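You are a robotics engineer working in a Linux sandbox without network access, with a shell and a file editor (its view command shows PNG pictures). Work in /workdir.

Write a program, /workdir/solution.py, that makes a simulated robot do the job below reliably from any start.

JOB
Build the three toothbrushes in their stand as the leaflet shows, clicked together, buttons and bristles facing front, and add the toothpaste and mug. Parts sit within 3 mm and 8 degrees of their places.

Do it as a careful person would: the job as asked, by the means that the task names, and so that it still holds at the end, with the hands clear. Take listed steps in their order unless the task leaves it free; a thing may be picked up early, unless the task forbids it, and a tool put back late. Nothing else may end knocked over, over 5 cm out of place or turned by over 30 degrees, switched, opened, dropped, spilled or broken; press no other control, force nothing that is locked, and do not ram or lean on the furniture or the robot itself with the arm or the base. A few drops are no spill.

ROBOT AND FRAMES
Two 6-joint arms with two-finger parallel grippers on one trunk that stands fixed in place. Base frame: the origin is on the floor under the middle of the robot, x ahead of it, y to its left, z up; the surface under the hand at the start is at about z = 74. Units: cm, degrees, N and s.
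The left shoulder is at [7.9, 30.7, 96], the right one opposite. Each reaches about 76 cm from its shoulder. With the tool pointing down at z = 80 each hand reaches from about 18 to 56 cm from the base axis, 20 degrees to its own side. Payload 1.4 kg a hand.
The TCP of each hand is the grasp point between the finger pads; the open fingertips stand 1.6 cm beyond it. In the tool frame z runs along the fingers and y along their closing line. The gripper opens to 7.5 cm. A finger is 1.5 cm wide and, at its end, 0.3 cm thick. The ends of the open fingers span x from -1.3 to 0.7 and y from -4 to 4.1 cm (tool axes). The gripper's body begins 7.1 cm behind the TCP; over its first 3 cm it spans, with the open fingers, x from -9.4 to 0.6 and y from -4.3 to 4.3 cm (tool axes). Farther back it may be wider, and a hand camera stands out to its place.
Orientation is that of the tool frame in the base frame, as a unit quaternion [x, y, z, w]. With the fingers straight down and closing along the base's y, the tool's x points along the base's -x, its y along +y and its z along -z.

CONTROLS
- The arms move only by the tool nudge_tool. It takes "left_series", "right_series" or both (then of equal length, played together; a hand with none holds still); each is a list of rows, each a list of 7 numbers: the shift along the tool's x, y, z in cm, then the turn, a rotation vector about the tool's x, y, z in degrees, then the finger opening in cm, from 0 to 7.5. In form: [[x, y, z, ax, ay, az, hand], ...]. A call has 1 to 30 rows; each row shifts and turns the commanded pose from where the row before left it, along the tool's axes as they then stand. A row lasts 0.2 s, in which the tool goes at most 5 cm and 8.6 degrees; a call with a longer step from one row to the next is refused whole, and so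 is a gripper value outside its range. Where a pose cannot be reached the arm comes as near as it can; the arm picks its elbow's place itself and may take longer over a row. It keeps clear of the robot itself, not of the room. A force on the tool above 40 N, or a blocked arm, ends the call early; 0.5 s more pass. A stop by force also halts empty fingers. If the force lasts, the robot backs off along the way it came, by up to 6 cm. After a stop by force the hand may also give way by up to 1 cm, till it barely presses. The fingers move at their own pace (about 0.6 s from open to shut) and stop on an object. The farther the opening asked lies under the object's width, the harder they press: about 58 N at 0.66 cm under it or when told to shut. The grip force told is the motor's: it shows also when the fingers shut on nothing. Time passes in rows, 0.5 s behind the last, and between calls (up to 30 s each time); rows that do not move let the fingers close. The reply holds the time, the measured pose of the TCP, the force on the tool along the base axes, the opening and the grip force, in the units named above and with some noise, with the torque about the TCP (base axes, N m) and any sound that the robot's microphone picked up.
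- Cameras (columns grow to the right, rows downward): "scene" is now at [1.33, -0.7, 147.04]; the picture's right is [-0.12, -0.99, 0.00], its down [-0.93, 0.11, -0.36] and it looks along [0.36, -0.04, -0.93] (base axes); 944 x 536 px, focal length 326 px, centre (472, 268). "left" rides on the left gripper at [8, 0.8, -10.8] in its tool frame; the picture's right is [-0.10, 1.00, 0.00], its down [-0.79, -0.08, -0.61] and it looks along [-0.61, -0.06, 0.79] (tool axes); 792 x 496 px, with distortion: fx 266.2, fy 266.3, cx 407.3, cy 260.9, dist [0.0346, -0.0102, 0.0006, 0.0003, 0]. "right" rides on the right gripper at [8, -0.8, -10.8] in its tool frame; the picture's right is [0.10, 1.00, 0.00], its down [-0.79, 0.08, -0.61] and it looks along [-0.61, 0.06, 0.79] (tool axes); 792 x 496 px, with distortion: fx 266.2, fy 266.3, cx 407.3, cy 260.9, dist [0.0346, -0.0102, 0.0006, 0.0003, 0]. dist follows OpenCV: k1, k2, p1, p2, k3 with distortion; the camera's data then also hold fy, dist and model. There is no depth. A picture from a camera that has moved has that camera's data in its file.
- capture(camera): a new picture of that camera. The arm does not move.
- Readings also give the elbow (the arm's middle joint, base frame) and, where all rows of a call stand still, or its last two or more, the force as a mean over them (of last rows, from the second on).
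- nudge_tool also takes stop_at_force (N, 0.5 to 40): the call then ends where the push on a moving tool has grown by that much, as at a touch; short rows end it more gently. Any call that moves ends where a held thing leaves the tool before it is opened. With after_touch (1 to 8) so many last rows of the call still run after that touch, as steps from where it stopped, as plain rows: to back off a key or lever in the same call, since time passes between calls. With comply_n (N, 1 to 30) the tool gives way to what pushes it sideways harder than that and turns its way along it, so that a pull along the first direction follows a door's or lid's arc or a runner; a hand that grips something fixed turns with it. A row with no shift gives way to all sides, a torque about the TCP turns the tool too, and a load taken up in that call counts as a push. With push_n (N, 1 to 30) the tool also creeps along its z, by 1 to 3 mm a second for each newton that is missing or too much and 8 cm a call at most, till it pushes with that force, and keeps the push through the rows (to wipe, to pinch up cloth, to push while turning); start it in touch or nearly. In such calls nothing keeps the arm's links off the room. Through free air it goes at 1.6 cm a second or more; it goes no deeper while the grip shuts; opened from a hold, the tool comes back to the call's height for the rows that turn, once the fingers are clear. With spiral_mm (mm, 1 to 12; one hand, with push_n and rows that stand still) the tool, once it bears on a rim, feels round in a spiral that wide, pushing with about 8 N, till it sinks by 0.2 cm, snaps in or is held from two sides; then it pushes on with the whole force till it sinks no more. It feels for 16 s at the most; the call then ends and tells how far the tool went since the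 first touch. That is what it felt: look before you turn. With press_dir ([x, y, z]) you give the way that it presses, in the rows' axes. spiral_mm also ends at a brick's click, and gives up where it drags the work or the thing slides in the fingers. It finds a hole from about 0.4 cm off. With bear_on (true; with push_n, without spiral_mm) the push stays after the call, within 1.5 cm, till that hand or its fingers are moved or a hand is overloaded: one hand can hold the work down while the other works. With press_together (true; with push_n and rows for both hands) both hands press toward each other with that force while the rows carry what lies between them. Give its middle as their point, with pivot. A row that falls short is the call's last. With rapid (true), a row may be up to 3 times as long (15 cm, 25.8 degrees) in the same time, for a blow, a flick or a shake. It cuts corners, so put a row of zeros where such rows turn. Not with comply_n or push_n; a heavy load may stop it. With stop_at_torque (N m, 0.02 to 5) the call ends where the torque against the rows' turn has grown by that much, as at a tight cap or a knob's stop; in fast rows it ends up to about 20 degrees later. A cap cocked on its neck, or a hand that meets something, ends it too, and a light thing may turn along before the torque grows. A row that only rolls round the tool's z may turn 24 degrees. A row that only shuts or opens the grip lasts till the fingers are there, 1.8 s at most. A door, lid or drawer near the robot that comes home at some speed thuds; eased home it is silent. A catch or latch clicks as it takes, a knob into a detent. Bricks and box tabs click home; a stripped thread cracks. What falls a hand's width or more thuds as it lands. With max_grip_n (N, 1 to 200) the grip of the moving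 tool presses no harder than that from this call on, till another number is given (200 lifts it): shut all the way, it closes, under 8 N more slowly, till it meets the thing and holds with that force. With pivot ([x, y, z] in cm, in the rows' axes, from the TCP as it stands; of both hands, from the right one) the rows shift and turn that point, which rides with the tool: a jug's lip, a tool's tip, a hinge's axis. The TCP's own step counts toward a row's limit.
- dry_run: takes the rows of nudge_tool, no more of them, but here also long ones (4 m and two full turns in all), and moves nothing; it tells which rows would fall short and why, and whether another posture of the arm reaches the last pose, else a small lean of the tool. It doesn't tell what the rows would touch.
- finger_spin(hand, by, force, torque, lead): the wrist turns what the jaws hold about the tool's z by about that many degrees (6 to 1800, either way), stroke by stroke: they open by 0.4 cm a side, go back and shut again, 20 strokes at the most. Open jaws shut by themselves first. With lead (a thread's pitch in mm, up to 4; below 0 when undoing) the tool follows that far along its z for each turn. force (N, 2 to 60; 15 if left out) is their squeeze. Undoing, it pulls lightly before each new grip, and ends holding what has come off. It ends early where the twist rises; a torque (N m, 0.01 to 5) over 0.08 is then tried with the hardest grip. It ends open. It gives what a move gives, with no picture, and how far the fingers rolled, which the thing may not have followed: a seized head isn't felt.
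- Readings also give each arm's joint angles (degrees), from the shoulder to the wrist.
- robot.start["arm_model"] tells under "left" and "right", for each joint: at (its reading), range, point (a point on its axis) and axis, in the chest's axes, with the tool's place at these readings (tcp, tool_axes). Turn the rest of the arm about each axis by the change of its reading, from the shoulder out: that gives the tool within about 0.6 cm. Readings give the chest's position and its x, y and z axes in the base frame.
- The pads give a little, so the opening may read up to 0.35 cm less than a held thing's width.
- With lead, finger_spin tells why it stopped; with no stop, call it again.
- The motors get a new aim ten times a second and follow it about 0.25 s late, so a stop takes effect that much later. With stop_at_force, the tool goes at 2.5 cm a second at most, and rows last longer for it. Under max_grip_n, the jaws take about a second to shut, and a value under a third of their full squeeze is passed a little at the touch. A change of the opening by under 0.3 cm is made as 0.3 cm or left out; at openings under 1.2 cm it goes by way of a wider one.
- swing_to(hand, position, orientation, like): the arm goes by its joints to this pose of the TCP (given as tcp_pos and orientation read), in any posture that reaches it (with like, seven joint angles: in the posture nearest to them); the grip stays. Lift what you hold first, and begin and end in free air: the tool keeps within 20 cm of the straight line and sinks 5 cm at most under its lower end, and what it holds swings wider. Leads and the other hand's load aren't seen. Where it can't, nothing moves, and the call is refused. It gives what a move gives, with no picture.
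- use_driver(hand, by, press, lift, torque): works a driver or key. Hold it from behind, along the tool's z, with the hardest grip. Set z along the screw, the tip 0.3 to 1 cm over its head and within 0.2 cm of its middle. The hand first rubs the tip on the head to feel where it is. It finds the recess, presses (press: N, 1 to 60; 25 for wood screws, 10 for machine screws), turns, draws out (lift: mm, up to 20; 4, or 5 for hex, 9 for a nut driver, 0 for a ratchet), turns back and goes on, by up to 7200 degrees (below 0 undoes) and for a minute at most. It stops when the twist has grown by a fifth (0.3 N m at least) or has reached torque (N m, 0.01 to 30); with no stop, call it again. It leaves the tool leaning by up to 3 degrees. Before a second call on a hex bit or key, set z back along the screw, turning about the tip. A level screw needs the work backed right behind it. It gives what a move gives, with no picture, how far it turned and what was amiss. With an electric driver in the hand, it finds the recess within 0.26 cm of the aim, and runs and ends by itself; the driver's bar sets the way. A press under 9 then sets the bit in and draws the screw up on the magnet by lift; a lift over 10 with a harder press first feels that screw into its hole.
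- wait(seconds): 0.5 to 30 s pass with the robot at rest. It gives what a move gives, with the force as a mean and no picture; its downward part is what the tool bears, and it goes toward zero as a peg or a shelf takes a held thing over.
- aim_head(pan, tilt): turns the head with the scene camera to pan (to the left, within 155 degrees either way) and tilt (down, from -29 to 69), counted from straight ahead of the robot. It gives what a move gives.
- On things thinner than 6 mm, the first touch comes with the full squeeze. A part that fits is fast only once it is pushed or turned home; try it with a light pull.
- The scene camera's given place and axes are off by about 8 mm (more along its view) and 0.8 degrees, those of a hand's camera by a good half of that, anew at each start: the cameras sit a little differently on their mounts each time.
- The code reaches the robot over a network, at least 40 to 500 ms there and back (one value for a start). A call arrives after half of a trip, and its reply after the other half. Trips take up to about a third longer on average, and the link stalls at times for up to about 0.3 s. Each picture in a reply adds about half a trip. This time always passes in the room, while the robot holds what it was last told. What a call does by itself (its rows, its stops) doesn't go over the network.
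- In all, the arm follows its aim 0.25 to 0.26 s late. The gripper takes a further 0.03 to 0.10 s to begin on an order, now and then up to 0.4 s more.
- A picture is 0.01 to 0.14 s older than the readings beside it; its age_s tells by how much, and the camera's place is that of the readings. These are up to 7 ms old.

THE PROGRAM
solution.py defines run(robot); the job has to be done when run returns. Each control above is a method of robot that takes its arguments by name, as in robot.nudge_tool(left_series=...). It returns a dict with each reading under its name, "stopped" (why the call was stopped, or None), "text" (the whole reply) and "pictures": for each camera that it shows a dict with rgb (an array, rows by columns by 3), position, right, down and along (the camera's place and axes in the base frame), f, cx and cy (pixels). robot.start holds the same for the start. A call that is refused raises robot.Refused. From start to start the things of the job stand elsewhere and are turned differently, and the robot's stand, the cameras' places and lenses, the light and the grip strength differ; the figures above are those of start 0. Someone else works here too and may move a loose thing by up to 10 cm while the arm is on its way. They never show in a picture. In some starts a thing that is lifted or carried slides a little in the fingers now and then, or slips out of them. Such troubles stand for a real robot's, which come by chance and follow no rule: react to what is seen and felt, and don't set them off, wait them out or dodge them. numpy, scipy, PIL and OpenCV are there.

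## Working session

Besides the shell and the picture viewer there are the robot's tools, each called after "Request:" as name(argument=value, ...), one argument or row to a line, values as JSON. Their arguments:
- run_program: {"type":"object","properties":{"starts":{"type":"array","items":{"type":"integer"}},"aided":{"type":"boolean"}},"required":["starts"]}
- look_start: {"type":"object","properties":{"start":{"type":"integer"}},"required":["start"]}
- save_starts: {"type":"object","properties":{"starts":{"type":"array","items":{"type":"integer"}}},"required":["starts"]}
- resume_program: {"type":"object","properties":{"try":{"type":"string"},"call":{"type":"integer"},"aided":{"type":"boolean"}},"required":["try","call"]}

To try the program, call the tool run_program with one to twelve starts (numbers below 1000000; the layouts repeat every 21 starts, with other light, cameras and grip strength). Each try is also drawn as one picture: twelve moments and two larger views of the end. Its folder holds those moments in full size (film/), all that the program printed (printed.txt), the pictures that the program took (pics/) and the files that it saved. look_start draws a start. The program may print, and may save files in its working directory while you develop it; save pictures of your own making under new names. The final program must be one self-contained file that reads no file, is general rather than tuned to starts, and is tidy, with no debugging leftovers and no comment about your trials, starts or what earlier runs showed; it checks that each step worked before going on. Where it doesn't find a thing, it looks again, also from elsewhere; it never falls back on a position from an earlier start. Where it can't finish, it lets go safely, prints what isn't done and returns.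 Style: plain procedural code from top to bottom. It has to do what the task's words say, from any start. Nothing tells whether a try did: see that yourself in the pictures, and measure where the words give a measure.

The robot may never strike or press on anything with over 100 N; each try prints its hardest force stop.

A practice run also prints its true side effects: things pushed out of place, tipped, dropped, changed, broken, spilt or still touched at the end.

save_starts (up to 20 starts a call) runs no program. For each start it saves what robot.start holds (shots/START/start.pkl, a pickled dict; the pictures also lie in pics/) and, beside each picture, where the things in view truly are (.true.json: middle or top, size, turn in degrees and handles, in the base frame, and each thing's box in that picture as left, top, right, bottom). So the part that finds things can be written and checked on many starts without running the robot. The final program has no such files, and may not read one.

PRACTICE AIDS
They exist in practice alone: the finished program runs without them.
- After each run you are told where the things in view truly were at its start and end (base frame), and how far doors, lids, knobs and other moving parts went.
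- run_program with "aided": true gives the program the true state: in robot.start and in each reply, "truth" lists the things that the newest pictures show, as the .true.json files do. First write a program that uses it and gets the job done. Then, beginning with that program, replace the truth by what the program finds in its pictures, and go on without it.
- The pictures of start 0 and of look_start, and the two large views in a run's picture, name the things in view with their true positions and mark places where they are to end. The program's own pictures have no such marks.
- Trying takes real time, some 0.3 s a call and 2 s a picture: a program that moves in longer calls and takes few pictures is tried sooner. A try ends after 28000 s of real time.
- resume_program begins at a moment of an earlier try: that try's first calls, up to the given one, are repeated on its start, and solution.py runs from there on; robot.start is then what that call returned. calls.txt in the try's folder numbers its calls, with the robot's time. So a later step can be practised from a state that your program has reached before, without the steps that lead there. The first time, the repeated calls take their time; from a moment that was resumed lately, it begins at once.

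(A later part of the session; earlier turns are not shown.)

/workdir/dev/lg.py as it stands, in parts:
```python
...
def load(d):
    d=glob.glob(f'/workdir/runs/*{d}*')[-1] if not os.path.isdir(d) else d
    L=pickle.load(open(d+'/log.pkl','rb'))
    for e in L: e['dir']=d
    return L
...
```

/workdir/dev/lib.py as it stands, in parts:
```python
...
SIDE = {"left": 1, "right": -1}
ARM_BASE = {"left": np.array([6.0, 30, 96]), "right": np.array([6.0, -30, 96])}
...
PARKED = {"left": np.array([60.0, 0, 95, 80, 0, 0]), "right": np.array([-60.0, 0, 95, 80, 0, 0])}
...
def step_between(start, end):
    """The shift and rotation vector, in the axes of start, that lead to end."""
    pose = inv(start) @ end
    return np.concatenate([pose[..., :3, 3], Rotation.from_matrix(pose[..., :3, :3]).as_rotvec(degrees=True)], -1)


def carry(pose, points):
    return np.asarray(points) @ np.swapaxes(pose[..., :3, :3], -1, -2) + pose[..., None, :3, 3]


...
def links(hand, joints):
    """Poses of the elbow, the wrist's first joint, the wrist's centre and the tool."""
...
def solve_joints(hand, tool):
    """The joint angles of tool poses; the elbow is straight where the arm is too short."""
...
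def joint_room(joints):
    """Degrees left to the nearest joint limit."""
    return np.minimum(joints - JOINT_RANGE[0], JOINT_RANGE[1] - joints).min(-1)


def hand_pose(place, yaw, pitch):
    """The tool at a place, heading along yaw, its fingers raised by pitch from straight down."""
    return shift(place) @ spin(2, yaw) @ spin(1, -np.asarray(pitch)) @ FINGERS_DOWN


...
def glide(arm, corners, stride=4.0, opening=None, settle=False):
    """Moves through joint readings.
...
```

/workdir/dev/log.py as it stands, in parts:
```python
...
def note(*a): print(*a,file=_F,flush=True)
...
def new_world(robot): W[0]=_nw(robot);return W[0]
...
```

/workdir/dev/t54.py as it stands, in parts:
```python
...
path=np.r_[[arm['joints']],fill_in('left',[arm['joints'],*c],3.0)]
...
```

```bash
cd /workdir/dev; cat src/80_work.py src/90_run.py
```

```text
# ---------------------------------------------------------------- taking a part

def pinch_height(held):
    """How far over its foot a part is between the finger pads."""
    return carry(inv(held), [[0, 0, 0.4]])[0, 2]


def shape_in_hand(thing, held):
    """A held part's shape: the tube gives between the fingers."""
    if thing["kind"] != "tube":
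        return thing["shape"]
    squeeze = inv(held) @ np.diag([1, TUBE_SQUEEZE, 1, 1]) @ held
    return [solid(carry(squeeze, piece["points"]), piece["colour"]) for piece in thing["shape"]]


def see_load(world, arm, view):
    """Measures how the part sits in the hand, in which it may have slid. Returns whether it is still there."""
    thing, held = arm["load"]
    if arm["width"] < 0.4:
        return False
    blockers = [*in_the_way(world, view, thing), (view["tool"], shadow_shape(arm["width"]))]
    pose, shape, yaw = view["tool"] @ held, shape_in_hand(thing, held), 1 if thing["kind"] in ("motor", "tube") else 0.01
    frame = pose @ shift([0, 0, pinch_height(held)]) @ spin(2, yaw_of(inv(held) @ spin(2, 90)) - 90)
    best = fit(view, shape, pose, [0.05, 0.15, 0.06, 2, 0.4, yaw], 0.6, blockers, frame)
    for drop in (0, 0.7, 1.4, 2.1) * int(best["share"] < 0.88):
        seen = fit(view, shape, lifted(pose, -drop), [0.15, 0.15, 0.35, 3, 3, 2 * yaw], 1.0, blockers, frame)
        seen["share"] -= 0.1 + 0.02 * drop
        if seen["share"] > best["share"] and middle_of(thing, seen["pose"])[2] < middle_of(thing, pose)[2] + 0.4:
            best = seen
    if best["share"] > 0.35:
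        arm["load"] = (thing, inv(view["tool"]) @ best["pose"])
    return True


def reach_for(world, thing, leg):
    """Brings the open fingers around a part, by sight. Returns the last picture, or None if the part isn't there."""
    arm, expected = leg["arm"], thing["pose"]
    travel(world, arm, joints_for(arm, expected @ leg["clear"]), leg["opening"], settle=True)
    view = look(arm)
    if thing["pegged"]:
        see_board(world, view)
    if not see_part(world, view, thing, 2.0):
        thing["rough"] = True
        relocate(world, view, thing)
        return None
    if norm((thing["pose"] - expected)[:3, 3]) > 2:
        return None
    way = [thing["pose"] @ leg["clear"]]
    for _ in range(3):
        slide(arm, [*way, lifted(thing["pose"], -0.15 * fallen(thing)) @ leg["tool"]])
        view, way = look(arm), []
        if not see_part(world, view, thing, 0.6):
            let_go(arm, leg)
            return None
        miss = step_between(lifted(thing["pose"], -0.15 * fallen(thing)) @ leg["tool"], view["tool"])
        if norm(miss[:3]) < 0.25 and norm(miss[3:]) < 3:
            break
    return view


def take(world, thing, leg):
    """Grips a part and lifts it. Returns whether it is in the hand."""
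    arm, view = leg["arm"], reach_for(world, thing, leg)
    if view is None:
        return False
    set_fingers(arm, 0, thing["force"])
    if fallen(thing):
        gripped = 0.65 * leg["width"] - 0.2 < arm["width"] < leg["width"] + 0.6
    else:
        gripped = abs(arm["width"] + 0.1 - leg["width"]) < 0.45
    if not gripped:
        thing["rough"] = not thing["pegged"]
        let_go(arm, leg)
        return False
    held = inv(view["tool"]) @ thing["pose"]
    arm["load"] = (thing, shift([0, -carry(held, [[0, 0, pinch_height(held)]])[0, 1], 0]) @ held)
    thing["pegged"] = False
    slide(arm, [lifted(tool_at(arm), LIFT)], 1.0, False)
    if not see_load(world, arm, look(arm)):
        give_up_load(arm)
        return False
    short = LIFT - (tool_at(arm) @ arm["load"][1] - thing["pose"])[2, 3]
    if short > 1.1:
        slide(arm, [lifted(tool_at(arm), short + 0.3)], 1.0, False)
    return True


def let_go(arm, leg):
    """Opens the fingers and draws the hand clear of the part."""
    tool = tool_at(arm)
    play(arm, [arm["aim"]] * 3, leg["opening"])
    if arm["adrift"]:
        play(arm, arm["aim"] + tremor(np.linspace(3, 0, 7)))
        arm["lag"] = arm["aim"] - arm["joints"]
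    arm["load"] = None
    slide(arm, [tool, tool @ inv(leg["tool"]) @ leg["clear"]], 1.5, False)


def give_up_load(arm):
    """Draws the hand up after a part has slipped out of it; the part has to be found again."""
    arm["load"][0].update(pose=None, last_seen=tool_at(arm)[:3, 3], stalls=0)
    arm["load"] = None
    slide(arm, [lifted(tool_at(arm), 5)], 1.5, False)


# ---------------------------------------------------------------- putting a part in its place

def see_seat(world, arm, view):
    """Where the held part's seat is as a hand's picture shows it, by the stand and the part below; or None."""
    thing, held = arm["load"]
    stand, base, seat = world["stand"], base_of(world, thing), seat_of(world, thing)
    load = (view["tool"] @ held, thing["shape"])
    frame, spread = shift(carry(seat, [[0, 0, thing["rim"] - thing["home"]]])[0]), np.array([0.3, 0.3, 0.2, 0.3, 0.3, 0.4])
    seen = fit(view, stand["shape"], stand["pose"], spread, 1.0, [load, *in_the_way(world, view, thing, stand)], frame)
    error = np.eye(4)
    if seen["share"] > 0.55:
        error, spread = seen["pose"] @ inv(stand["pose"]), narrowed(spread, seen)
    if base is not None:
        pose = error @ seat_of(world, base)
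        below = fit(view, base["shape"], pose, np.hypot(spread, [0.1, 0.1, 0.03, 0.3, 0.3, 1.5]), 0.3 + 2 * spread[:2].max(),
                    [load, *in_the_way(world, view, thing, base)], error @ frame)
        if below["share"] > 0.45:
            return shift(((below["pose"] @ inv(pose) - np.eye(4)) @ error @ frame)[:3, 3]) @ error @ seat
    return error @ seat if seen["share"] > 0.55 else None


def follow_stand(world, arm, view):
    """Looks for a stand that has shifted in a hand's picture, and gives it its new pose."""
    stand, (thing, held) = world["stand"], arm["load"]
    blockers = [(view["tool"] @ held, thing["shape"]), *in_the_way(world, view, thing, stand)]
    seen = fit(view, stand["shape"], stand["pose"], [1.5, 1.5, 0.2, 0.3, 0.3, 3], 3.0, blockers)
    if seen["share"] > 0.6 and seen["count"] > 60:
        move_slab(world, stand, upright([*seen["pose"][:2, 3], TABLE], yaw_of(seen["pose"])))


def foot_over(arm, seat):
    """The held part's foot beside its seat's axis (x, y) and over the table (z)."""
    thing, held = arm["load"]
    return (inv(seat) @ tool_at(arm) @ held)[:3, 3] + [0, 0, thing["home"]]


def tool_for(arm, seat, height):
    """The tool's pose that has the held part's foot on its seat's axis at a height over the table."""
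    thing, held = arm["load"]
    return seat @ shift([0, 0, height - thing["home"]]) @ inv(held)


def line_up(world, arm, turn):
    """Brings the held part close over its seat. Returns the seat's pose, or None if part or stand are gone."""
    thing, seats = arm["load"][0], []
    for number in range(2):
        view = look(arm)
        if not see_load(world, arm, view):
            return None
        seat = see_seat(world, arm, view)
        if seat is None or norm((seat - seat_of(world, thing))[:2, 3]) > 0.8:
            follow_stand(world, arm, view)
            seat = see_seat(world, arm, view)
        if seat is None:
            return None
        seats.append(seat @ turn)
        if number == 0:
            slide(arm, [tool_for(arm, seats[0], thing["hover"])])
    return seats[1] @ motion(0.4 * step_between(seats[1], seats[0]))


def press_home(arm, seat):
    """Pushes the held part straight down, harder each time, until it snaps in. Returns whether it did.

    A brush head that sinks all the way under a light push is beside its shaft, not on it.
    """
    thing = arm["load"][0]
    home, newton = joints_for(arm, tool_for(arm, seat, thing["home"])) + arm["lag"], give(arm, 1)
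    text = play(arm, np.linspace(arm["aim"], home + 3 * newton, 7)[1:])["text"]
    beside = thing["kind"] == "head" and foot_over(arm, seat)[2] < thing["home"] + 0.55
    for push in PUSHES:
        if "snap" in text or beside:
            break
        forces = np.linspace(3, push, 5)
        text = play(arm, home + np.outer([*forces, *forces[::-1]], newton), rapid=True)["text"]
    if not arm["adrift"]:
        play(arm, np.linspace(arm["aim"], home, 4)[1:])
    return "snap" in text


def try_spot(arm, seat, offset):
    """Lowers the held part at one spot over its seat and, if it goes in there, brings it home. Returns whether it did."""
    thing = arm["load"][0]
    guess = shift(spin(2, yaw_of(tool_at(arm) @ FINGERS_DOWN))[:3, :2] @ offset) @ seat
    slide(arm, [lifted(tool_at(arm), thing["hover"] - foot_over(arm, seat)[2]), tool_for(arm, guess, thing["hover"])])
    if arm["width"] < 0.4:
        return False
    sink(arm, tool_for(arm, guess, thing["rim"] - 0.3), 1.5)
    foot = foot_over(arm, guess)
    if foot[2] > thing["rim"] - 0.3 or norm(foot[:2]) > 0.9 or arm["width"] < 0.4:
        return False
    found = guess @ shift([*foot[:2] / 3, 0])
    if thing["kind"] in PEG_ROWS:
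        return press_home(arm, found)
    sink(arm, tool_for(arm, found, thing["release"]), 0.5)
    return foot_over(arm, seat)[2] < thing["release"] + 0.55


def insert(world, thing, leg):
    """Carries the held part to its seat and puts it in. Returns whether it is home."""
    arm = leg["arm"]
    travel(world, arm, joints_for(arm, tool_for(arm, seat_of(world, thing) @ leg["goal"], thing["hover"] + 1.3)), settle=True)
    for offsets in FEELS:
        seat = line_up(world, arm, leg["goal"])
        if seat is None:
            return False
        for offset in offsets:
            if try_spot(arm, seat, offset):
                return True
            if arm["width"] < 0.4:
                return False
            if arm["adrift"]:
                break
        slide(arm, [lifted(tool_at(arm), thing["hover"] + 1 - foot_over(arm, seat)[2])], 1.0)
        if arm["adrift"]:
            anchor(arm)
    return False


def set_down(world, arm, spot):
    """Lowers the held part onto the table. Returns whether it got there."""
    thing = arm["load"][0]
    travel(world, arm, joints_for(arm, lifted(spot, 2.0) @ inv(arm["load"][1])), settle=True)
    if not see_load(world, arm, look(arm)):
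        return False
    held = arm["load"][1]
    slide(arm, [lifted(spot, 0.6) @ inv(held)])
    sink(arm, lifted(spot, -0.25) @ inv(held))
    pose, was_down = tool_at(arm) @ held, fallen(thing)
    if tilt_of(spot) > 45:
        thing.update(pose=pose, rough=True)
    else:
        thing.update(pose=upright([*pose[:2, 3], TABLE], yaw_of(pose)), yaw_doubt=180 if was_down else 2)
    return arm["width"] > 0.4


def spare_spot(world, thing, leg):
    """A free spot on the table that the hand reaches with its present grip, or else where the part came from."""
    spots = free_spots(world, thing, fallen(thing))
    grip = {name: np.array([leg[name]]) for name in ("tool", "clear", "opening")}
    costs = grip_costs(world, thing, spots, grip, LIFT)[:, list(SIDE).index(leg["arm"]["hand"]), 0]
    costs += norm(spots[:, :3, 3] - tool_at(leg["arm"])[:3, 3], axis=1) / 20
    return spots[costs.argmin()] if np.isfinite(costs).any() else thing["pose"]


def sits_right(world, thing):
    """Whether a part that needs no click has been seen all the way down in its seat, and rightly turned."""
    step = step_between(seat_of(world, thing), thing["pose"])
    turned = thing["kind"] == "tube" and (thing["yaw_doubt"] > 6 or abs(wrap(step[5], 180)) > 5.5)
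    return thing["kind"] not in PEG_ROWS and at_seat(world, thing) and step[2] < 0.5 and not turned


def see_home(world, arm, thing):
    """Checks by sight that a part that was let go in its seat has come to rest there."""
    view = look(arm)
    if thing["kind"] == "battery":
        return colour_along(view, thing["pose"], (5.3, 6.0), thing["colour"]) < 0.5
    thing.update(yaw_doubt=4)
    thing["rough"] = not see_part(world, view, thing, 0.8)
    return not thing["rough"] and sits_right(world, thing)


def do_leg(world, thing, leg):
    """Takes a part and brings it to its seat or to a spot on the table. Returns whether that went as planned."""
    arm, start = leg["arm"], thing["pose"]
    make_room(world, arm)
    if not take(world, thing, leg):
        thing["misses"].append((arm["hand"], start @ leg["tool"]))
        return False
    survey(world)
    done = insert(world, thing, leg) if leg["to_seat"] else set_down(world, arm, leg["goal"])
    if not done and arm["width"] > 0.4:
        thing["misses"].append((arm["hand"], tool_for(arm, seat_of(world, thing) @ leg["goal"], thing["release"])))
        set_down(world, arm, spare_spot(world, thing, leg))
    if arm["width"] < 0.4 and not done:
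        give_up_load(arm)
        return True
    let_go(arm, leg)
    if done and leg["to_seat"]:
        thing["pose"] = seat_of(world, thing) @ leg["goal"]
        thing["placed"] = thing["kind"] in PEG_ROWS or see_home(world, arm, thing)
    return done
# ---------------------------------------------------------------- the job

def next_part(world):
    """The part to work on: one that is lost or has fallen, or else one of the leaflet's earliest open step."""
    todo = [thing for thing in world["parts"]
            if not thing["placed"] and thing["tries"] < MOST_TRIES and thing["stalls"] < MOST_STALLS]
    upset = [thing for thing in todo if thing["pose"] is None or thing["rough"] or fallen(thing)]
    for thing in upset:
        if thing["stalls"] < 2:
            return thing
    for kinds in STEPS:
        due = [thing for thing in todo if thing["kind"] in kinds and (base_of(world, thing) or dict(placed=True))["placed"]]
        due = [thing for thing in due if thing["stalls"] == min(other["stalls"] for other in due)]
        if due:
            return next((thing for thing in due if any(thing is other for other in upset)), None) or best_order(world, due)[1][0]
    return None


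def work_on(world, thing):
    """Does what a part needs next: finding, a closer look or a carry. Returns whether that got anywhere."""
    if thing["pose"] is None:
        return search(world, thing)
    if thing["rough"]:
        return inspect(world, thing)
    if thing["kind"] in TURN_PERIOD and thing["yaw_doubt"] >= 6 and not fallen(thing):
        return find_turn(world, thing)
    if sits_right(world, thing):
        thing["placed"] = True
        return True
    leg = plan_leg(world, thing)
    return leg is not None and do_leg(world, thing, leg)


def get_ready(world):
    """Clears the head's view, finds the things and measures the arms. Returns whether the job can begin."""
    for arm in world["arms"]:
        glide(arm, [PARKED[arm["hand"]]])
    for pan, tilt in ((0, 55), (0, 63), (20, 55), (-20, 55)):
        world["robot"].aim_head(pan=pan, tilt=tilt)
        if first_survey(world, scene_view(world)):
            break
    else:
        return False
    for arm in world["arms"]:
        calibrate(world, arm)
        park(world, arm)
    return any(arm["ready"] for arm in world["arms"])


def run(robot):
    world = new_world(robot)
    if get_ready(world):
        while True:
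            survey(world)
            thing = next_part(world)
            if thing is None:
                break
            thing["tries"] += 1
            if not work_on(world, thing):
                thing["stalls"] += 1
        for arm in world["arms"]:
            park(world, arm)
    left = [f"{thing.get('hole', '')} {thing['kind']}".strip() for thing in world["parts"] if not thing["placed"]]
    print("Not in place: " + ", ".join(left) if left else "All parts are in place.")
```

```bash
cd /workdir/dev; cat hooks.py log.py; cat build.py ed.py n.sh; ls; ls /workdir /workdir/tries 2>/dev/null | head -80
```

```text
# ---- development hooks
NAMES={'sleeve':'battery sleeve','battery':'toothbrush battery','motor':'motor unit','head':'brush head','tube':'toothpaste tube','mug':'tooth mug'}
TS=[None]
def tr(kind,p):
    T=TRUTH[0] or [];s=[t for t in T if t['name']=='toothbrush stand'];c=[t for t in T if t['name']==NAMES[kind]]
    if s: TS[0]=upright([*s[0]['centre'][:2],74],s[0]['yaw'])
    if not c or TS[0] is None or p is None: return ''
    S=W[0]['stand']['pose'];p=TS[0]@inv(upright([*S[:2,3],74],yaw_of(S)))@p;mid=carry(p,[[0,0,SIZES[kind][2]/2]])[0]
    t=min(c,key=lambda t:norm(t['centre']-mid))
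    return f"|true {t['centre']-mid} z{t['foot_top_z'][0]} t{t['tilt']}"+(f" y{wrap(t['yaw']-yaw_of(p),TURN_PERIOD[kind]):.0f}" if kind in TURN_PERIOD else '')
def nm(t): return t['kind']+'.'+t.get('hole',t['colour'])[0]
def sh(k=1): return ' '.join(f"{f['share']:.2f}" for f in LOG[-1]['fits'][-k:])
def hook(name,after=None,before=None):
    f=globals()[name]
    def g(*a,**k):
        b=before(*a) if before else None;r=f(*a,**k)
        if after: after(r,b,*a)
        return r
    globals()[name]=g
R=lambda:W[0]['robot']
def _dl(w,t,l):
    T=l['tool'];P=t['pose']@T
    note('==',nm(t),l['arm']['hand'],'head',round(yaw_of(P@FINGERS_DOWN)),'pitch',round(np.degrees(np.arcsin(-P[2,0]))),f"cost {l['cost']:.1f}",
      f"FALLEN rel {tilt_of(T@FINGERS_DOWN):.0f} level {T[2,3]:.1f} open {l['opening']:.1f}" if fallen(t) else '','' if l['to_seat'] else f"relay {l['goal'][:2,3]} tilt {tilt_of(l['goal']):.0f}",'call',R().n)
hook('do_leg',lambda r,b,w,t,l:note('  END',r,'placed',t['placed']),_dl)
def _wo(w,t): CUR[0]=[k for k,x in enumerate(w['things']) if x is t][0]
hook('work_on',lambda r,b,w,t:r or note('  STALL',nm(t),t['stalls']+1),_wo)
def ps(t): return None if t['pose'] is None else f"{middle_of(t)} tilt {tilt_of(t['pose']):.0f} to {np.degrees(np.arctan2(*t['pose'][1::-1,2])):.0f}"
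hook('inspect',lambda r,b,w,t:note('  INSPECT',R().n,nm(t),r,ps(t),tr(t['kind'],t['pose'])))
hook('see_turn',lambda r,b,w,v,t:note('  turn',R().n,nm(t),r and f"doubt {r[1]:.1f} "+tr(t['kind'],upright(t['pose'][:3,3],r[0]))))
hook('find_turn',lambda r,b,w,t:note('  TURN',R().n,nm(t),f"doubt {t['yaw_doubt']:.1f}",tr(t['kind'],t['pose'])))
hook('see_home',lambda r,b,w,a,t:note('  home' if r else '  NOT HOME',R().n))
hook('follow_stand',lambda r,b,w,a,v:note('  FOLLOW STAND',step_between(b,w['stand']['pose'])),lambda w,a,v:w['stand']['pose'])
hook('see_part',lambda r,b,w,v,t,s:note('  see',R().n,r,sh(2),np.r_[(t['pose']-b)[:3,3],step_between(b,t['pose'])[5]],tr(t['kind'],t['pose'])),lambda w,v,t,s:t['pose'])
hook('see_board',lambda r,b,w,v:note('  board',sh(),step_between(b,w['board']['pose'])[[0,1,5]]),lambda w,v:w['board']['pose'])
def _sl(r,h,w,a,v):
    t,n=a['load']
    if not r: return note('  LOAD GONE',R().n,a['width']) 
    F=upright([0,0,0],yaw_of(v['tool']@FINGERS_DOWN))[:3,:3].T
    note('  load',R().n,'w',a['width'],sh(5),'foot',F@(v['tool']@n-v['tool']@h)[:3,3],'rot',F@(v['tool']@h)[:3,:3]@step_between(h,n)[3:],tr(t['kind'],v['tool']@n))
hook('see_load',_sl,lambda w,a,v:a['load'][1])
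hook('see_seat',lambda r,b,w,a,v:note('  seat',sh(1+(base_of(w,a['load'][0]) is not None)),None if r is None else f"base {(r-seat_of(w,a['load'][0]))[:2,3]} foot {foot_over(a,r)-[0,0,a['load'][0]['rim']]}"),lambda w,a,v:w['stand']['pose'])
def _sk(r,b,a,t,*s):
    F=upright([0,0,0],yaw_of(t@FINGERS_DOWN))[:3,:3].T;th=a['load'][0];S=seat_of(W[0],th)
    rel=lambda T:F@((T@a['load'][1])[:3,3]-S[:3,3])+[0,0,th['home']-th['rim']]
    if norm(rel(t)[:2])>3: return note('  SINK',R().n,'short',(tool_at(a)-t)[:3,3])
    x=''
    if PEEK and th['kind']=='head':
        q=a['joints'];look(a);a['joints']=q
        x=[(k['name'][:5],k['centre'],k['foot_top_z'][0],k['tilt'],k['yaw']) for k in TRUTH[0] or [] if k['name'] in ('motor unit','brush head') and norm(np.array(k['centre'][:2])-S[:2,3])<2.5]
    note('  SINK',R().n,*s,'aim',rel(t),'from',rel(b),'end',rel(tool_at(a)),x)
PEEK=False;FINAL=True
hook('sink',_sk,lambda a,*_:tool_at(a))
hook('press_home',lambda r,b,a,s:note('  PRESS',r,'calls',R().n-b,'foot',foot_over(a,s)),lambda a,s:R().n)
hook('relocate',lambda r,b,w,v,t,*_:note('  RELOCATE',R().n,nm(t),r,ps(t),tr(t['kind'],t['pose'])))
hook('gone',lambda r,b,w,v,t,*_:r and note('  GONE',R().n,nm(t)))
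hook('search',None,lambda w,t:note('  SEARCH',nm(t)))
hook('take',lambda r,b,w,t,l:r or note('  TAKE FAILED width',l['arm']['width']))
hook('calibrate',lambda r,b,w,a:note('calibrated',a['hand'],a['ready'],len(a['sights']),R().n))
_run2=run
def run(robot):
    _run2(robot)
    if TRUTH[0] and FINAL:
        r=robot.capture(camera='scene');TRUTH[0]=r['truth']
        for t in W[0]['parts']: note('FINAL',nm(t),t['placed'],tr(t['kind'],seat_of(W[0],t)))
hook('set_fingers',lambda r,b,a,*_:note('  grip',R().n,a['width'],r[a['hand']+'_grip_force']))

hook('route',lambda r,b,w,a,g,o:a['load'] and note('  route',R().n,'top',round(max((tool_at(a,c)@a['load'][1])[2,3] for c in r)-74,1)))
# ---- development logging
import pickle as _pk, time as _tm, sys as _sys, traceback as _tb
np.set_printoptions(precision=2,suppress=True,linewidth=200)
LOG=[];CUR=[None];TRUTH=[None];_F=open('notes.txt','w');_T0=_tm.time()
def note(*a): print(*a,file=_F,flush=True)
class Spy:
    def __init__(s,r): s.r=r;s.start=r.start;s.Refused=r.Refused;s.n=0;s.k=-1
    def __getattr__(s,k):
        f=getattr(s.r,k)
        def g(**kw):
            r=f(**kw);s.n+=1
            if k=='capture':
                s.k+=1;TRUTH[0]=r.get('truth');s.pic=r['pictures'][kw['camera']]
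                if kw['camera']=='scene' and not hasattr(s,'saved') and TRUTH[0]: s.saved=1;_pk.dump(dict(pic=s.pic,truth=TRUTH[0]),open('scene.pkl','wb'))
            else:
                s.last=r
                extra=[l for l in r['text'].split('\n') if l and not l.startswith(('t:','stops so far','left_','right_','chest','head','left joints','right joints'))]
                if extra or r['stopped']: note('   #',s.n,'TEXT',str(extra)[:170])
            return r
        return g
_look=look
def look(arm):
    q=arm['joints'];v=_look(arm);R=arm['robot'];fr=_sys._getframe(1)
    LOG.append(dict(n=R.n,k=R.k,where=fr.f_code.co_name if fr.f_code.co_name!='look_at' else fr.f_back.f_code.co_name,hand=arm['hand'],pic={k:x for k,x in R.pic.items() if k!='rgb'},truth=TRUTH[0],read=q,
       arm={k:arm[k] for k in('hand','joints','aim','lag','width','opening','mount','told_mount','model','doubt','wood')},extra=dict(table=W[0].get('table'),scene_error=W[0]['scene_error'],state=[(t['pegged'],t['yaw_doubt'],t['rough']) for t in W[0]['things']],cur=CUR[0]),load=arm['load'] and (arm['load'][0]['kind'],arm['load'][0]['colour'],arm['load'][1].copy()),
       things=[(t['kind'],t['colour'],None if t['pose'] is None else t['pose'].copy(),t['placed']) for t in W[0]['things']],fits=[]))
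    v['n']=R.n;return v
_fit=fit
def fit(view,shape,pose,spread,search=0.0,blockers=(),frame=None):
    r=_fit(view,shape,pose,spread,search,blockers,frame)
    if LOG and view.get('n')==LOG[-1]['n'] and len(LOG[-1]['fits'])<16: LOG[-1]['fits'].append(dict(by=_sys._getframe(1).f_code.co_name,prior=pose,**{k:r[k] for k in('pose','share','count','found','blur') if k in r},**({'line':dict(pixels=r['line']['pixels'].astype(np.float32))} if 'line' in r else {})))
    return r
W=[None];_nw=new_world
def new_world(robot): W[0]=_nw(robot);return W[0]
_run=run
def run(robot):
    try: _run(Spy(robot))
    except Exception: note(_tb.format_exc());print(_tb.format_exc()[-600:])
    finally:
        note('real',round(_tm.time()-_T0),'cpu',round(_tm.process_time()));_pk.dump(LOG,open('log.pkl','wb'));_pk.dump(SCENES,open('scenes.pkl','wb'))
_sv=scene_view;SCENES=[]
def scene_view(world):
    v=_sv(world);R=world['robot']
    SCENES.append(dict(n=R.n,k=R.k,view={k:x for k,x in v.items() if k not in('rgb','robot')},arms=[{k:a[k] for k in('hand','joints','model')} for a in world['arms']],truth=TRUTH[0],
       things=[(t['kind'],t['colour'],None if t['pose'] is None else t['pose'].copy(),t['placed']) for t in world['things']]))
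    return v
import glob,sys,os
os.chdir('/workdir/dev')
parts=[open(f).read().strip('\n') for f in sorted(glob.glob('src/*.py'))]
text='\n\n\n'.join(parts)+'\n'
open('lib.py','w').write(text)
if len(sys.argv)>1:
    if sys.argv[1]=='final': open('../solution.py','w').write(text)
    else: open('../solution.py','w').write(text+'\n\n'+'\n\n'.join(open(f).read() for f in sys.argv[1:]))
def sub(f,old,new):
    f='/workdir/dev/src/'+[x for x in __import__('os').listdir('/workdir/dev/src') if x.startswith(f)][0]
    s=open(f).read();assert s.count(old)==1,(f,old,s.count(old));open(f,'w').write(s.replace(old,new))
def redef(f,name,new):
    import re
    f='/workdir/dev/src/'+[x for x in __import__('os').listdir('/workdir/dev/src') if x.startswith(f)][0]
    s=open(f).read();a=s.index(f'def {name}(');m=re.search(r'\n\n\n(def |# ---)',s[a:]);b=a+m.start() if m else len(s)
    open(f,'w').write(s[:a]+new.strip('\n')+(s[b:] if m else '\n'))
#!/bin/bash
grep -E "^==|TEXT|GONE|RELOC|FAILED|SEARCH|real|None|DROP|INSP|TURN|STALL|NOT HOME|FOLLOW|Error" /workdir/runs/*$1*/notes.txt | grep -v "heard: snap'\]" | cut -c1-${2:-150}
__pycache__
a.png
b.png
ba.py
baf.py
build.py
cal.py
dry2.pkl
dump.py
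dv.py
e1.py
e2.py
e3.py
e4.py
e5.py
e6.py
e7.py
ed.py
ex.py
fits.pkl
hooks.py
k.py
kin.py
lg.py
lib.py
log.py
m.py
mont.py
mont0.png
mont18.png
mont9.png
n.sh
o1.txt
o2.txt
p
p6
restore.py
shape.pkl
src
src_022
t1.py
t10.py
t11.py
t12.py
t13.py
t14.py
t15.py
t16.py
t17.py
t18.py
t19.py
t2.py
t20.py
t20b.py
t20c.py
t21.py
t22.py
t23.py
t24.py
t25.py
t26.py
t27.py
t28.py
t29.py
t3.py
t30.py
t31.py
t32.py
t33.py
t34.py
t35.py
t36.py
t37.py
t38.py
t39.py
t4.py
t40.py
t41.py
t42.py
t43.py
t44.py
t45.py
t46.py
t47.py
t48.py
t49.py
t5.py
t50.py
t51.py
t52.py
t53.py
t54.py
t55.py
t56.py
t57.py
t58.py
t6.py
t7.py
t8.py
t9.py
v.py
x1.py
x10.pkl
x2.py
x3.py
x4.py
x5.py
x6.py
x7.py
x8.py
x9.py
/workdir:
dev
pics
runs
shots
solution.py
start0
```

```bash
cd /workdir/dev; cat lg.py t54.py; cat x7.py; python3 -c "
import pickle
d=pickle.load(open('dry2.pkl','rb')) if __import__('os').path.exists('dry2.pkl') else None
print(type(d))
"; find /workdir -name 'dry*.pkl' | head
```

```text
from dv import *
import os
def load(d):
    d=glob.glob(f'/workdir/runs/*{d}*')[-1] if not os.path.isdir(d) else d
    L=pickle.load(open(d+'/log.pkl','rb'))
    for e in L: e['dir']=d
    return L
def view_of(e):
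    f=sorted((f for f in glob.glob(e['dir']+'/pics/*.png') if '/000_' not in f),key=lambda f:int(os.path.basename(f).split('_')[0]))[e['k']];rgb=cv2.imread(f)[:,:,::-1]
    a=e['arm'];v=make_view(dict(e['pic'],rgb=rgb),tool_at(a)@a['mount']);v.update(wood=a['wood'],tool=tool_at(a),hand=e['hand'],robot=[(tool_at(a),hand_shape(a['width']))]);return v
def show(es,cols=6,size=330,pick=lambda e:e['fits'],pad=15):
    sheet([draw(view_of(e),pick(e),pad,size,f"{e['n']} {e['where']} "+' '.join(f"{f['share']:.2f}" for f in pick(e))) for e in es],cols)
def world_of(e):
    parts=[new_thing(k,"green" if k=="battery" else c)|dict(hole=c) for k in ("sleeve","battery","motor","head") for c in BRUSH_HOLES]+[new_thing("mug","yellow"),new_thing("tube","blue")]
    fixed=dict(stand=new_thing("stand","white"),board=new_thing("board","grey"),block=new_thing("block","grey"),leaflet=new_thing("leaflet","white"))
    w=dict(fixed,parts=parts,things=[*fixed.values(),*parts],table=e['extra']['table'],scene_error=e['extra']['scene_error'])
    for t,(k,c,p,placed),s in zip(w['things'],e['things'],e['extra']['state']): t.update(pose=p,placed=placed,pegged=s[0],yaw_doubt=s[1],rough=len(s)>2 and s[2])
    return w
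from lg import *
L=load('026_start77')
a=[e for e in L if e['n']==328][0];b=[e for e in L if e['n']==332][0]
w=world_of(a);t=w['things'][17];arm=dict(a['arm'],load=(t,a['load'][2]));w['arms']=[arm]
goal=b['arm']['joints']
c=route(w,arm,goal,0);print(arm['joints'],np.array(c))
path=np.r_[[arm['joints']],fill_in('left',[arm['joints'],*c],3.0)]
balls=np.r_[hand_balls(4.26),load_balls(arm)]
g=clearance(arm,path,balls,others(w,t))
for q,r in zip(path,g):
    k=r.argmin();T=tool_at(arm,q);print(T[:3,3],round(yaw_of(T@FINGERS_DOWN)),round(r.min(),1),k,balls[k] if k<len(balls) else 'limb')
# ---- development: let go of parts on purpose in mid-carry, to practise the rescue
DROP=dict(sleeve=1,battery=1,motor=1,head=1,mug=1,tube=1);RNG=[None]
_travel=travel
def travel(world,arm,goal,opening=None,settle=False):
    if RNG[0] is None:
        RNG[0]=np.random.default_rng(int(abs(world['robot'].start['left_tcp_pos'][0])*1000))
    if arm['load'] and settle:
        t=arm['load'][0]
        if DROP[t['kind']]>0 and not t.get('dropped') and not fallen(t):
            DROP[t['kind']]-=1;t['dropped']=1
            aims=fill_in(arm['hand'],np.array([arm['aim'],*(np.array(route(world,arm,goal,0))+arm['lag'])]),3.0)
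            k=int(RNG[0].integers(1,len(aims)));aims=aims[:k+3]
            if len(aims)>28: play(arm,aims[:-28]);k-=len(aims)-28;aims=aims[-28:]
            poses=links(arm['hand'],[arm['aim'],*aims,*[aims[-1]]*2])[3];w=min(arm['width']+1.0,7.5)
            r=arm['robot'].nudge_tool(**{arm['hand']+'_series':[[*step_between(a,b).tolist(),0.0 if i<k else w] for i,(a,b) in enumerate(zip(poses,poses[1:]))]})
            arm.update(aim=aims[-1],joints=read_joints(arm['hand'],r),opening=w,width=0.0)
            note('  DROPPED',nm(t),'row',k,'at',poses[k][:3,3]);return r
    return _travel(world,arm,goal,opening,settle)
<class 'tuple'>
/workdir/dev/dry2.pkl
/workdir/runs/021_start45/dry.pkl
```

```bash
cd /workdir/dev; cp -r src src_026; python3 build.py final; python3 -c "import ast;ast.parse(open('../solution.py').read())"; python3 - <<'E'
import pickle,numpy as np
d=pickle.load(open('dry2.pkl','rb'))
for x in d: print(type(x), getattr(x,'shape',None), (x[:2] if hasattr(x,'__getitem__') else x))
E
grep -l dry2 *.py; cat x6.py | head -60
```

```text
<class 'list'> None [('left', array([-63.41198033,  52.95685546,  87.22063179,  72.24129455,
         9.89951213, -15.14735121,  25.41132867,  -8.78378085,
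        96.92947498,  23.63573571,  -5.23615104,  90.68274845,
        21.71717117,   7.51559353,  79.29727435,  21.61981662,
         8.16266084,  92.72157418,   3.52743598]), "left hand would fall short: row 8 (row 8: the arm would meet the robot's body; short by 2.4 cm and 4.0 degrees; no clear posture reaches the last pose from here; it does with the tool turned by [-2.0, 12.0, 8.0] degrees about the base axes)"), ('left', array([-72.08160787,  62.07882156,  53.64910246,  64.0187531 ,
        -1.18318037, -77.9143229 ,  21.38391565, -17.57729682,
       103.13175812,  21.39398163, -17.60842752,  95.73183045,
        24.89946869, -15.58441505,  79.0126249 ,  32.02352936,
       -11.47109573,  89.64128257,   3.40763559]), "left hand would fall short: row 8 (row 8: the arm would meet the robot's body; short by 2.9 cm and 0.0 degrees; no clear posture reaches the last pose from here; it does with the tool turned by [-7.0, 13.0, 0.0] degrees about the base axes)")]
<class 'list'> None [('left', array([-13.41044983, -12.26807546, 149.58665551, -12.18996389,
        11.68106585,   8.10695829,  22.93553489,  25.96212227,
       107.85386611,  28.82269564,  24.55846803, 103.59580397,
        40.0806227 ,  24.71095473,  90.58993122,  26.651803  ,
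        24.52906366,  90.06675151,  13.82310119]), 'every row is in reach'), ('left', array([ 34.78094925,  -0.54275701, 130.65091077,  45.27789339,
        -3.84073887, -39.69254574,  26.00259453,  43.89230412,
       111.20409812,  26.49151154,  44.23186926, 103.82807917,
        23.86442365,  44.46477702,  86.8292244 ,  14.81472232,
        45.26708959,  96.73372844,  11.21021253]), 'every row is in reach')]
t41.py
FINAL=False
def _run(robot):
    world=new_world(robot);world['arms']={h:new_arm(robot,h) for h in SIDE};out=[];rng=np.random.default_rng(0)
    for h,arm in world['arms'].items(): glide(arm,[PARKED[h]])
    for h,arm in world['arms'].items():
        n=0;s=SIDE[h]
        while n<(600 if h=='left' else 300):
            p=np.array([rng.uniform(20,42),s*rng.uniform(-22,55),rng.uniform(76,96)]);d=p-ARM_BASE[h]
            T=hand_pose(p,np.degrees(np.arctan2(d[1],d[0]))+rng.uniform(-110,110),rng.uniform(-35,62));q=solve_joints(h,T)
            if joint_room(q)<2 or clearance(arm,q[None],hand_balls(4),[])[0]<-2 or (q[2]<120 and abs(q[0])<60 and rng.random()<.85): continue
            n+=1;mid=q.copy();mid[1:3]=[10,100];mid[3]=70
            P=links(h,np.r_[np.linspace(arm['aim'],mid,5),np.linspace(mid,q,5)[1:]])[3]
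            try: t=robot.r.dry_run(**{h+'_series':[[*step_between(a,b).tolist(),4] for a,b in zip(P,P[1:])]})['text']
            except robot.Refused as e: t='REFUSED '+str(e)
            out.append((h,q,t))
    _pk.dump(out,open('dry.pkl','wb'))
```

Request:
run_program(
  starts=[73],
)

```text
start 73: the program ran to its end; ended at 831 s after 374 calls; force stops 0; side effects: none; picture: runs/027_start73/film.png
truly, at the start (base frame, cm): toothbrush stand middle [51.0, 0.0, 75.4], turned -90.0 degrees; battery sleeve middle [45.1, 36.6, 76.4], turned -176.0 degrees; toothbrush battery middle [63.3, -5.5, 76.5], turned 88.0 degrees; battery sleeve middle [49.1, 43.2, 76.4], turned -28.0 degrees; toothbrush battery middle [42.8, 6.9, 76.5], turned 102.0 degrees; battery sleeve middle [51.0, 26.5, 76.4], turned -73.0 degrees; toothbrush battery middle [60.4, -22.0, 76.5], turned 151.0 degrees; toothpaste tube middle [66.1, 30.1, 80.3], turned 174.0 degrees; tooth mug middle [62.7, 10.0, 78.2], turned 12.0 degrees; motor unit middle [49.1, -35.8, 80.0], turned -72.0 degrees; brush head middle [44.3, -44.2, 78.5], turned -72.0 degrees; motor unit middle [51.2, -42.0, 80.0], turned -72.0 degrees; brush head middle [40.3, -31.9, 78.5], turned -72.0 degrees; motor unit middle [47.1, -29.7, 80.0], turned -72.0 degrees; brush head middle [42.3, -38.1, 78.5], turned -72.0 degrees; peg board middle [45.8, -36.9, 75.3], turned -72.0 degrees
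truly, at the end (base frame, cm): toothbrush stand middle [51.0, 0.0, 75.4], turned -90.0 degrees; battery sleeve middle [51.4, 13.5, 77.2], turned 166.0 degrees; battery sleeve middle [51.4, 7.2, 77.2], turned -75.0 degrees; battery sleeve middle [51.3, 0.8, 77.2], turned -101.0 degrees; toothpaste tube middle [51.3, -5.5, 81.1], turned -90.0 degrees; tooth mug middle [51.0, -12.5, 79.0], turned 27.0 degrees; motor unit middle [51.4, 13.5, 84.0], turned -92.0 degrees; brush head middle [51.2, 13.5, 91.1], turned -90.0 degrees; motor unit middle [51.4, 7.2, 84.0], turned -92.0 degrees; brush head middle [51.2, 7.2, 91.1], turned -92.0 degrees; motor unit middle [51.3, 0.8, 84.0], turned -93.0 degrees; brush head middle [51.1, 0.8, 91.1], turned -89.0 degrees; peg board middle [45.5, -36.8, 75.3], turned -72.0 degrees
All parts are in place.
```

```bash
cd /workdir/dev; grep -h "TEXT" ../runs/02[3-6]*/notes.txt | grep -v "heard: snap'\]" | sed -E 's/^ +# [0-9]+ //; s/[0-9]+(\.[0-9]+)?/N/g' | sort | uniq -c | sort -rn | head -30; grep -n "TEXT" ../runs/026_start75/notes.txt | head; cat t41.py
```

```text
      8 TEXT ['heard: snap', 'stopped in row N (right hand): the arm was blocked; the commanded pose is now the measured one']
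      7 TEXT ["left hand out of reach, approached as far as the arm can: row N (row N: the arm would meet the robot's body; short by N cm and N degrees)"]
      6 TEXT ['right hand out of reach, approached as far as the arm can: row N (row N: joint N at its end (N is at the shoulder); short by N cm and N degrees)']
      6 TEXT ['left hand out of reach, approached as far as the arm can: row N (row N: joint N at its end (N is at the shoulder); short by N cm and N degrees)']
      5 TEXT ['heard: thud']
      3 TEXT ['the left forearm leant on something, up to N N']
      2 TEXT ['the left forearm leant on something, up to N N', 'stopped in row N (left hand): the arm was blocked; the commanded pose is now the measured one']
      2 TEXT ['the left forearm leant on something, up to N N', 'stopped in row N (left hand): the arm was blocked (forearm on something outside); the commanded pose is now the meas
      2 TEXT ['stopped in row N (right hand): the arm was blocked; the commanded pose is now the measured one']
      2 TEXT ['stopped in row N (left hand): the arm was blocked; the commanded pose is now the measured one']
      2 TEXT ['heard: snap', 'stopped in row N (left hand): the arm was blocked; the commanded pose is now the measured one']
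      1 TEXT ['stopped in row N (right hand): the force on the tool passed its limit at N N (the readings are from after the stop); the commanded pose is now the measured one']
      1 TEXT ['stopped in row N (left hand): the force on the tool passed its limit at N N (the readings are from after the stop); the commanded pose is now the measured one']
      1 TEXT ['heard: thud, thud']
      1 TEXT ['heard: snap', 'stopped in row N (right hand): the force on the tool passed its limit at N N (the readings are from after the stop); the commanded pose is now the measu
      1 TEXT ['heard: snap', 'stopped in row N (left hand): the force on the tool passed its limit at N N (the readings are from after the stop); the commanded pose is now the measur
      1 TEXT ['heard: pop, thud']
      1 TEXT ['heard: pop']
      1 TEXT ["right hand out of reach, approached as far as the arm can: row N (row N: the arm would meet the robot's body; short by N cm and N degrees)"]
47:   # 110 TEXT ["left hand out of reach, approached as far as the arm can: row 5 (row 5: the arm would meet the robot's body; short by 1.3 cm and 0.0 degrees)"]
48:   # 111 TEXT ["left hand out of reach, approached as far as the arm can: row 1 (row 1: the arm would meet the robot's body; short by 0.4 cm and 1.0 degrees)"]
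51:   # 113 TEXT ['stopped in row 17 (left hand): the force on the tool passed its limit at 47 N (the readings are from after the stop); the commanded pose is now the measured one']
54:   # 115 TEXT ['stopped in row 20 (left hand): the arm was blocked; the commanded pose is now the measured one']
55:   # 116 TEXT ['stopped in row 7 (left hand): the arm was blocked; the commanded pose is now the measured one']
57:   # 117 TEXT ["left hand out of reach, approached as far as the arm can: row 16 (row 16: the arm would meet the robot's body; short by 0.4 cm and 0.0 degrees)"]
58:   # 118 TEXT ["left hand out of reach, approached as far as the arm can: row 1 (row 1: the arm would meet the robot's body; short by 0.9 cm and 1.0 degrees)"]
59:   # 119 TEXT ["left hand out of reach, approached as far as the arm can: row 1 (row 1: the arm would meet the robot's body; short by 1.0 cm and 1.0 degrees)"]
154:   # 252 TEXT ['heard: snap', 'stopped in row 7 (right hand): the arm was blocked; the commanded pose is now the measured one']
169:   # 273 TEXT ['heard: snap']
from lg import *
import re,collections
D=pickle.load(open('/workdir/runs/021_start45/dry.pkl','rb'))
print(collections.Counter(re.sub(r'[\d.]+','#',t)[:110] for h,q,t in D).most_common(12))
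bad=[];good=[]
for h,q,t in D:
    e,k,w,T=links(h,q);s=np.array([1,SIDE[h],1]);arm=dict(hand=h,model=np.zeros(18))
    row=np.r_[q*[SIDE[h],1,1,1,SIDE[h],SIDE[h]],k[:3,3]*s,w[:3,3]*s,T[:3,3]*s,carry(T,[[8,0,-10.8]])[0]*s,clearance(arm,q[None],hand_balls(4),[])[0]]
    (bad if 'row 8:' in t else good).append((h,row,t))
print(len(bad),len(good))
np.set_printoptions(precision=0,linewidth=250)
for h,r,t in sorted(bad,key=lambda b:b[1][0])[::3]: print(h[0],r[:6],r[6:9],r[9:12],r[12:15],r[15:18],round(r[18],1),re.findall(r'row 8: ([^;]*); short by ([\d.]+)',t))
pickle.dump((bad,good),open('dry2.pkl','wb'))
```

```bash
cd /workdir/dev; cat > t59.py <<'E'
from lg import *
import re
L=load('026_start75')
for e in L:
    if 100<e['n']<122: 
        a=e['arm'];el,k,w,T=links(e['hand'],a['joints']);print(e['n'],e['where'],a['joints'].round(),'knuckle',k[:3,3].round(),'wrist',w[:3,3].round(),'tcp',T[:3,3].round(),'cam',carry(T,[[8,0,-10.8]])[0].round())
E
python3 t59.py; sed -n 40,60p ../runs/026_start75/notes.txt | cut -c1-170; sed -n 108,113p ../runs/026_start75/calls.txt | cut -c1-300; python3 - <<'E'
import pickle,numpy as np,re
np.set_printoptions(precision=0,linewidth=250,suppress=True)
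bad,good=pickle.load(open('/workdir/dev/dry2.pkl','rb'))
print(len(bad),len(good))
for h,r,t in sorted(bad,key=lambda b:b[1][0])[::6]: print(h[0],r[:6],r[6:9],r[9:12],r[12:15],r[15:18],re.findall(r'row 8: ([^;]*); short by ([\d.]+)',t))
E
```

```text
101 reach_for [ 21.   6. 138.  27.   0.   3.] knuckle [ 29.  39. 106.] wrist [30. 39. 99.] tcp [28. 38. 82.] cam [19. 34. 91.]
103 reach_for [ 21.  13. 143.  15.   1.   3.] knuckle [ 28.  39. 102.] wrist [29. 39. 94.] tcp [27. 38. 77.] cam [19. 34. 87.]
105 reach_for [ 22.  13. 142.  16.   1.   4.] knuckle [ 28.  39. 102.] wrist [29. 39. 95.] tcp [28. 38. 78.] cam [19. 34. 87.]
108 take [ 21.   8. 140.  24.   1.   4.] knuckle [ 28.  39. 105.] wrist [29. 39. 98.] tcp [28. 38. 80.] cam [19. 34. 90.]
112 line_up [ 22. -16. 140.  48.   1.   4.] knuckle [ 23.  37. 113.] wrist [ 24.  37. 105.] tcp [23. 37. 88.] cam [14. 32. 98.]
114 line_up [-29.  19. 127.  28.   9.  33.] knuckle [ 32.  16. 104.] wrist [32. 16. 96.] tcp [31. 17. 79.] cam [21. 15. 89.]
121 line_up [-76.  87.  18.  17.  13.   5.] knuckle [ 19. -22.  97.] wrist [ 21. -28.  93.] tcp [ 27. -38.  80.] cam [ 20. -26.  79.]
== sleeve.o left head 28 pitch 10 cost 0.4   call 98
  see 101 True 0.98 0.98 [-0.29 -0.07 -0.05 -0.  ] |true [ 0.06 -0.08  0.05] z74.0 t0
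  see 103 True 0.93 0.93 [-0.01 -0.    0.01 -0.  ] |true [ 0.05 -0.08  0.04] z74.0 t0
  see 105 True 0.94 0.93 [ 0.02 -0.03 -0.03 -0.  ] |true [ 0.03 -0.04  0.07] z74.0 t0
  grip 106 2.27 56.9
  load 108 w 2.27 1.00 foot [-0.02 -0.03  0.03] rot [-0.32  0.26  0.01] |true [ 0.05 -0.13  0.11] z76.9 t0
  route 109 top 13.5
   # 110 TEXT ["left hand out of reach, approached as far as the arm can: row 5 (row 5: the arm would meet the robot's body; short by 1.3 cm and 0.0 degrees)"]
   # 111 TEXT ["left hand out of reach, approached as far as the arm can: row 1 (row 1: the arm would meet the robot's body; short by 0.4 cm and 1.0 degrees)"]
  load 112 w 2.27 1.00 foot [-0.01  0.    0.01] rot [0.04 0.13 0.  ] |true [ 0.02 -0.2   0.12] z84.8 t0
  seat 0.99 base [-0.01  0.26] foot [-23.39 -29.02   8.04]
   # 113 TEXT ['stopped in row 17 (left hand): the force on the tool passed its limit at 47 N (the readings are from after the stop); the commanded pose is now the measur
  load 114 w 2.26 1.00 foot [-0.04 -0.03  0.16] rot [-0.1  1.1  0.1] |true [ 0.09 -0.06  0.13] z75.9 t5
  seat 0.92 base [-0.2   0.08] foot [ -5.03 -18.6   -0.87]
   # 115 TEXT ['stopped in row 20 (left hand): the arm was blocked; the commanded pose is now the measured one']
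   # 116 TEXT ['stopped in row 7 (left hand): the arm was blocked; the commanded pose is now the measured one']
  SINK 116 1.5 aim [-0.25  0.05 -0.43] from [ -1.44 -28.35  -0.83] end [  4.33 -43.7   -0.94] 
   # 117 TEXT ["left hand out of reach, approached as far as the arm can: row 16 (row 16: the arm would meet the robot's body; short by 0.4 cm and 0.0 degrees)"]
   # 118 TEXT ["left hand out of reach, approached as far as the arm can: row 1 (row 1: the arm would meet the robot's body; short by 0.9 cm and 1.0 degrees)"]
   # 119 TEXT ["left hand out of reach, approached as far as the arm can: row 1 (row 1: the arm would meet the robot's body; short by 1.0 cm and 1.0 degrees)"]
  load 121 w 2.24 0.62 0.72 0.67 0.55 0.31 foot [ 0.06  0.03 -0.29] rot [-0.    0.05 -0.  ] |true [ 0.06  0.5  -0.05] z75.6 t34
108 262.0 s capture
109 262.5 s capture
110 264.7 s nudge_tool
111 265.7 s nudge_tool
112 266.0 s capture
113 270.4 s nudge_tool
50 850
l [-78.  67.  44.  74.  11. -69.] [ 17. -20. 104.] [ 17. -20.  96.] [ 23. -15.  81.] [ 28. -12.  93.] [("the arm would meet the robot's body", '4.1')]
r [-71.  36.  82.  44. -12. -33.] [ 20. -10. 111.] [ 21. -12. 104.] [ 20. -14.  87.] [23. -3. 94.] [("the arm would meet the robot's body", '1.3')]
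l [-66.  46.  90.  49.   9. -60.] [ 23.  -9. 101.] [23. -8. 94.] [27. -2. 78.] [31.  3. 90.] [("the arm would meet the robot's body", '4.6')]
r [-56.  -1. 157.   8.  27.  58.] [ 16.  16. 102.] [17. 14. 95.] [21. 15. 79.] [ 9. 13. 84.] [("the arm would meet the robot's body", '3.0')]
l [-47.  10. 142.  23.  -4. -42.] [ 22.  13. 103.] [22. 13. 96.] [22. 15. 79.] [22. 24. 89.] [("the arm would meet the robot's body", '1.0')]
r [-19.   3. 161.  -7.   5.  12.] [ 21.  25. 100.] [24. 24. 93.] [26. 24. 76.] [14. 25. 83.] [("the arm would meet the robot's body", '3.3')]
r [ -4. -10. 148.  37.   1.  13.] [ 24.  29. 108.] [ 25.  29. 100.] [22. 28. 84.] [13. 27. 94.] [("the arm would meet the robot's body", '1.9')]
l [ 40.  -2. 162.  12. -38. -77.] [ 18.  40. 101.] [18. 40. 94.] [24. 36. 78.] [14. 44. 82.] [("the arm would meet the robot's body", '0.6')]
l [  62.   15.  144.   29.  -32. -106.] [ 17.  50. 101.] [16. 50. 93.] [20. 46. 77.] [11. 54. 82.] [("the arm would meet the robot's body", '2.1')]
```

```bash
cd /workdir/dev; cat > x10.py <<'E'
FINAL=False
def _run(robot):
    world=new_world(robot);out=[];rng=np.random.default_rng(0)
    for arm in world['arms']: glide(arm,[PARKED[arm['hand']]])
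    for arm in world['arms']:
        h=arm['hand'];n=0;s=SIDE[h]
        while n<(1000 if h=='left' else 500):
            p=np.array([rng.uniform(12,42),s*rng.uniform(-25,58),rng.uniform(76,112)]);d=p-ARM_BASE[h]
            T=hand_pose(p,np.degrees(np.arctan2(d[1],d[0]))+rng.uniform(-115,115),rng.uniform(-35,62));q=solve_joints(h,T)
            if joint_room(q)<2: continue
            _,k,w,T=links(h,q);pts=np.r_[[w[:3,3],T[:3,3]],carry(T,[[8,0,-10.8]])]
            dist=norm(pts-np.clip(pts,[4,-30,85],[4,30,98]),axis=1)-[17,10,10]
            if not -3<dist.min()<6: continue
            n+=1;mid=q.copy();mid[1:3]=[20,80];mid[3]=70
            P=links(h,np.r_[np.linspace(arm['aim'],mid,5),np.linspace(mid,q,5)[1:]])[3]
            try: t=robot.r.dry_run(**{h+'_series':[[*step_between(a,b).tolist(),4] for a,b in zip(P,P[1:])]})
            except robot.Refused as e: t=dict(text='REFUSED '+str(e))
            if n<4: note(t)
            out.append((h,q,t['text']))
    _pk.dump(out,open('dry.pkl','wb'))
E
python3 build.py log.py hooks.py x10.py
```

```text
(no output)
```

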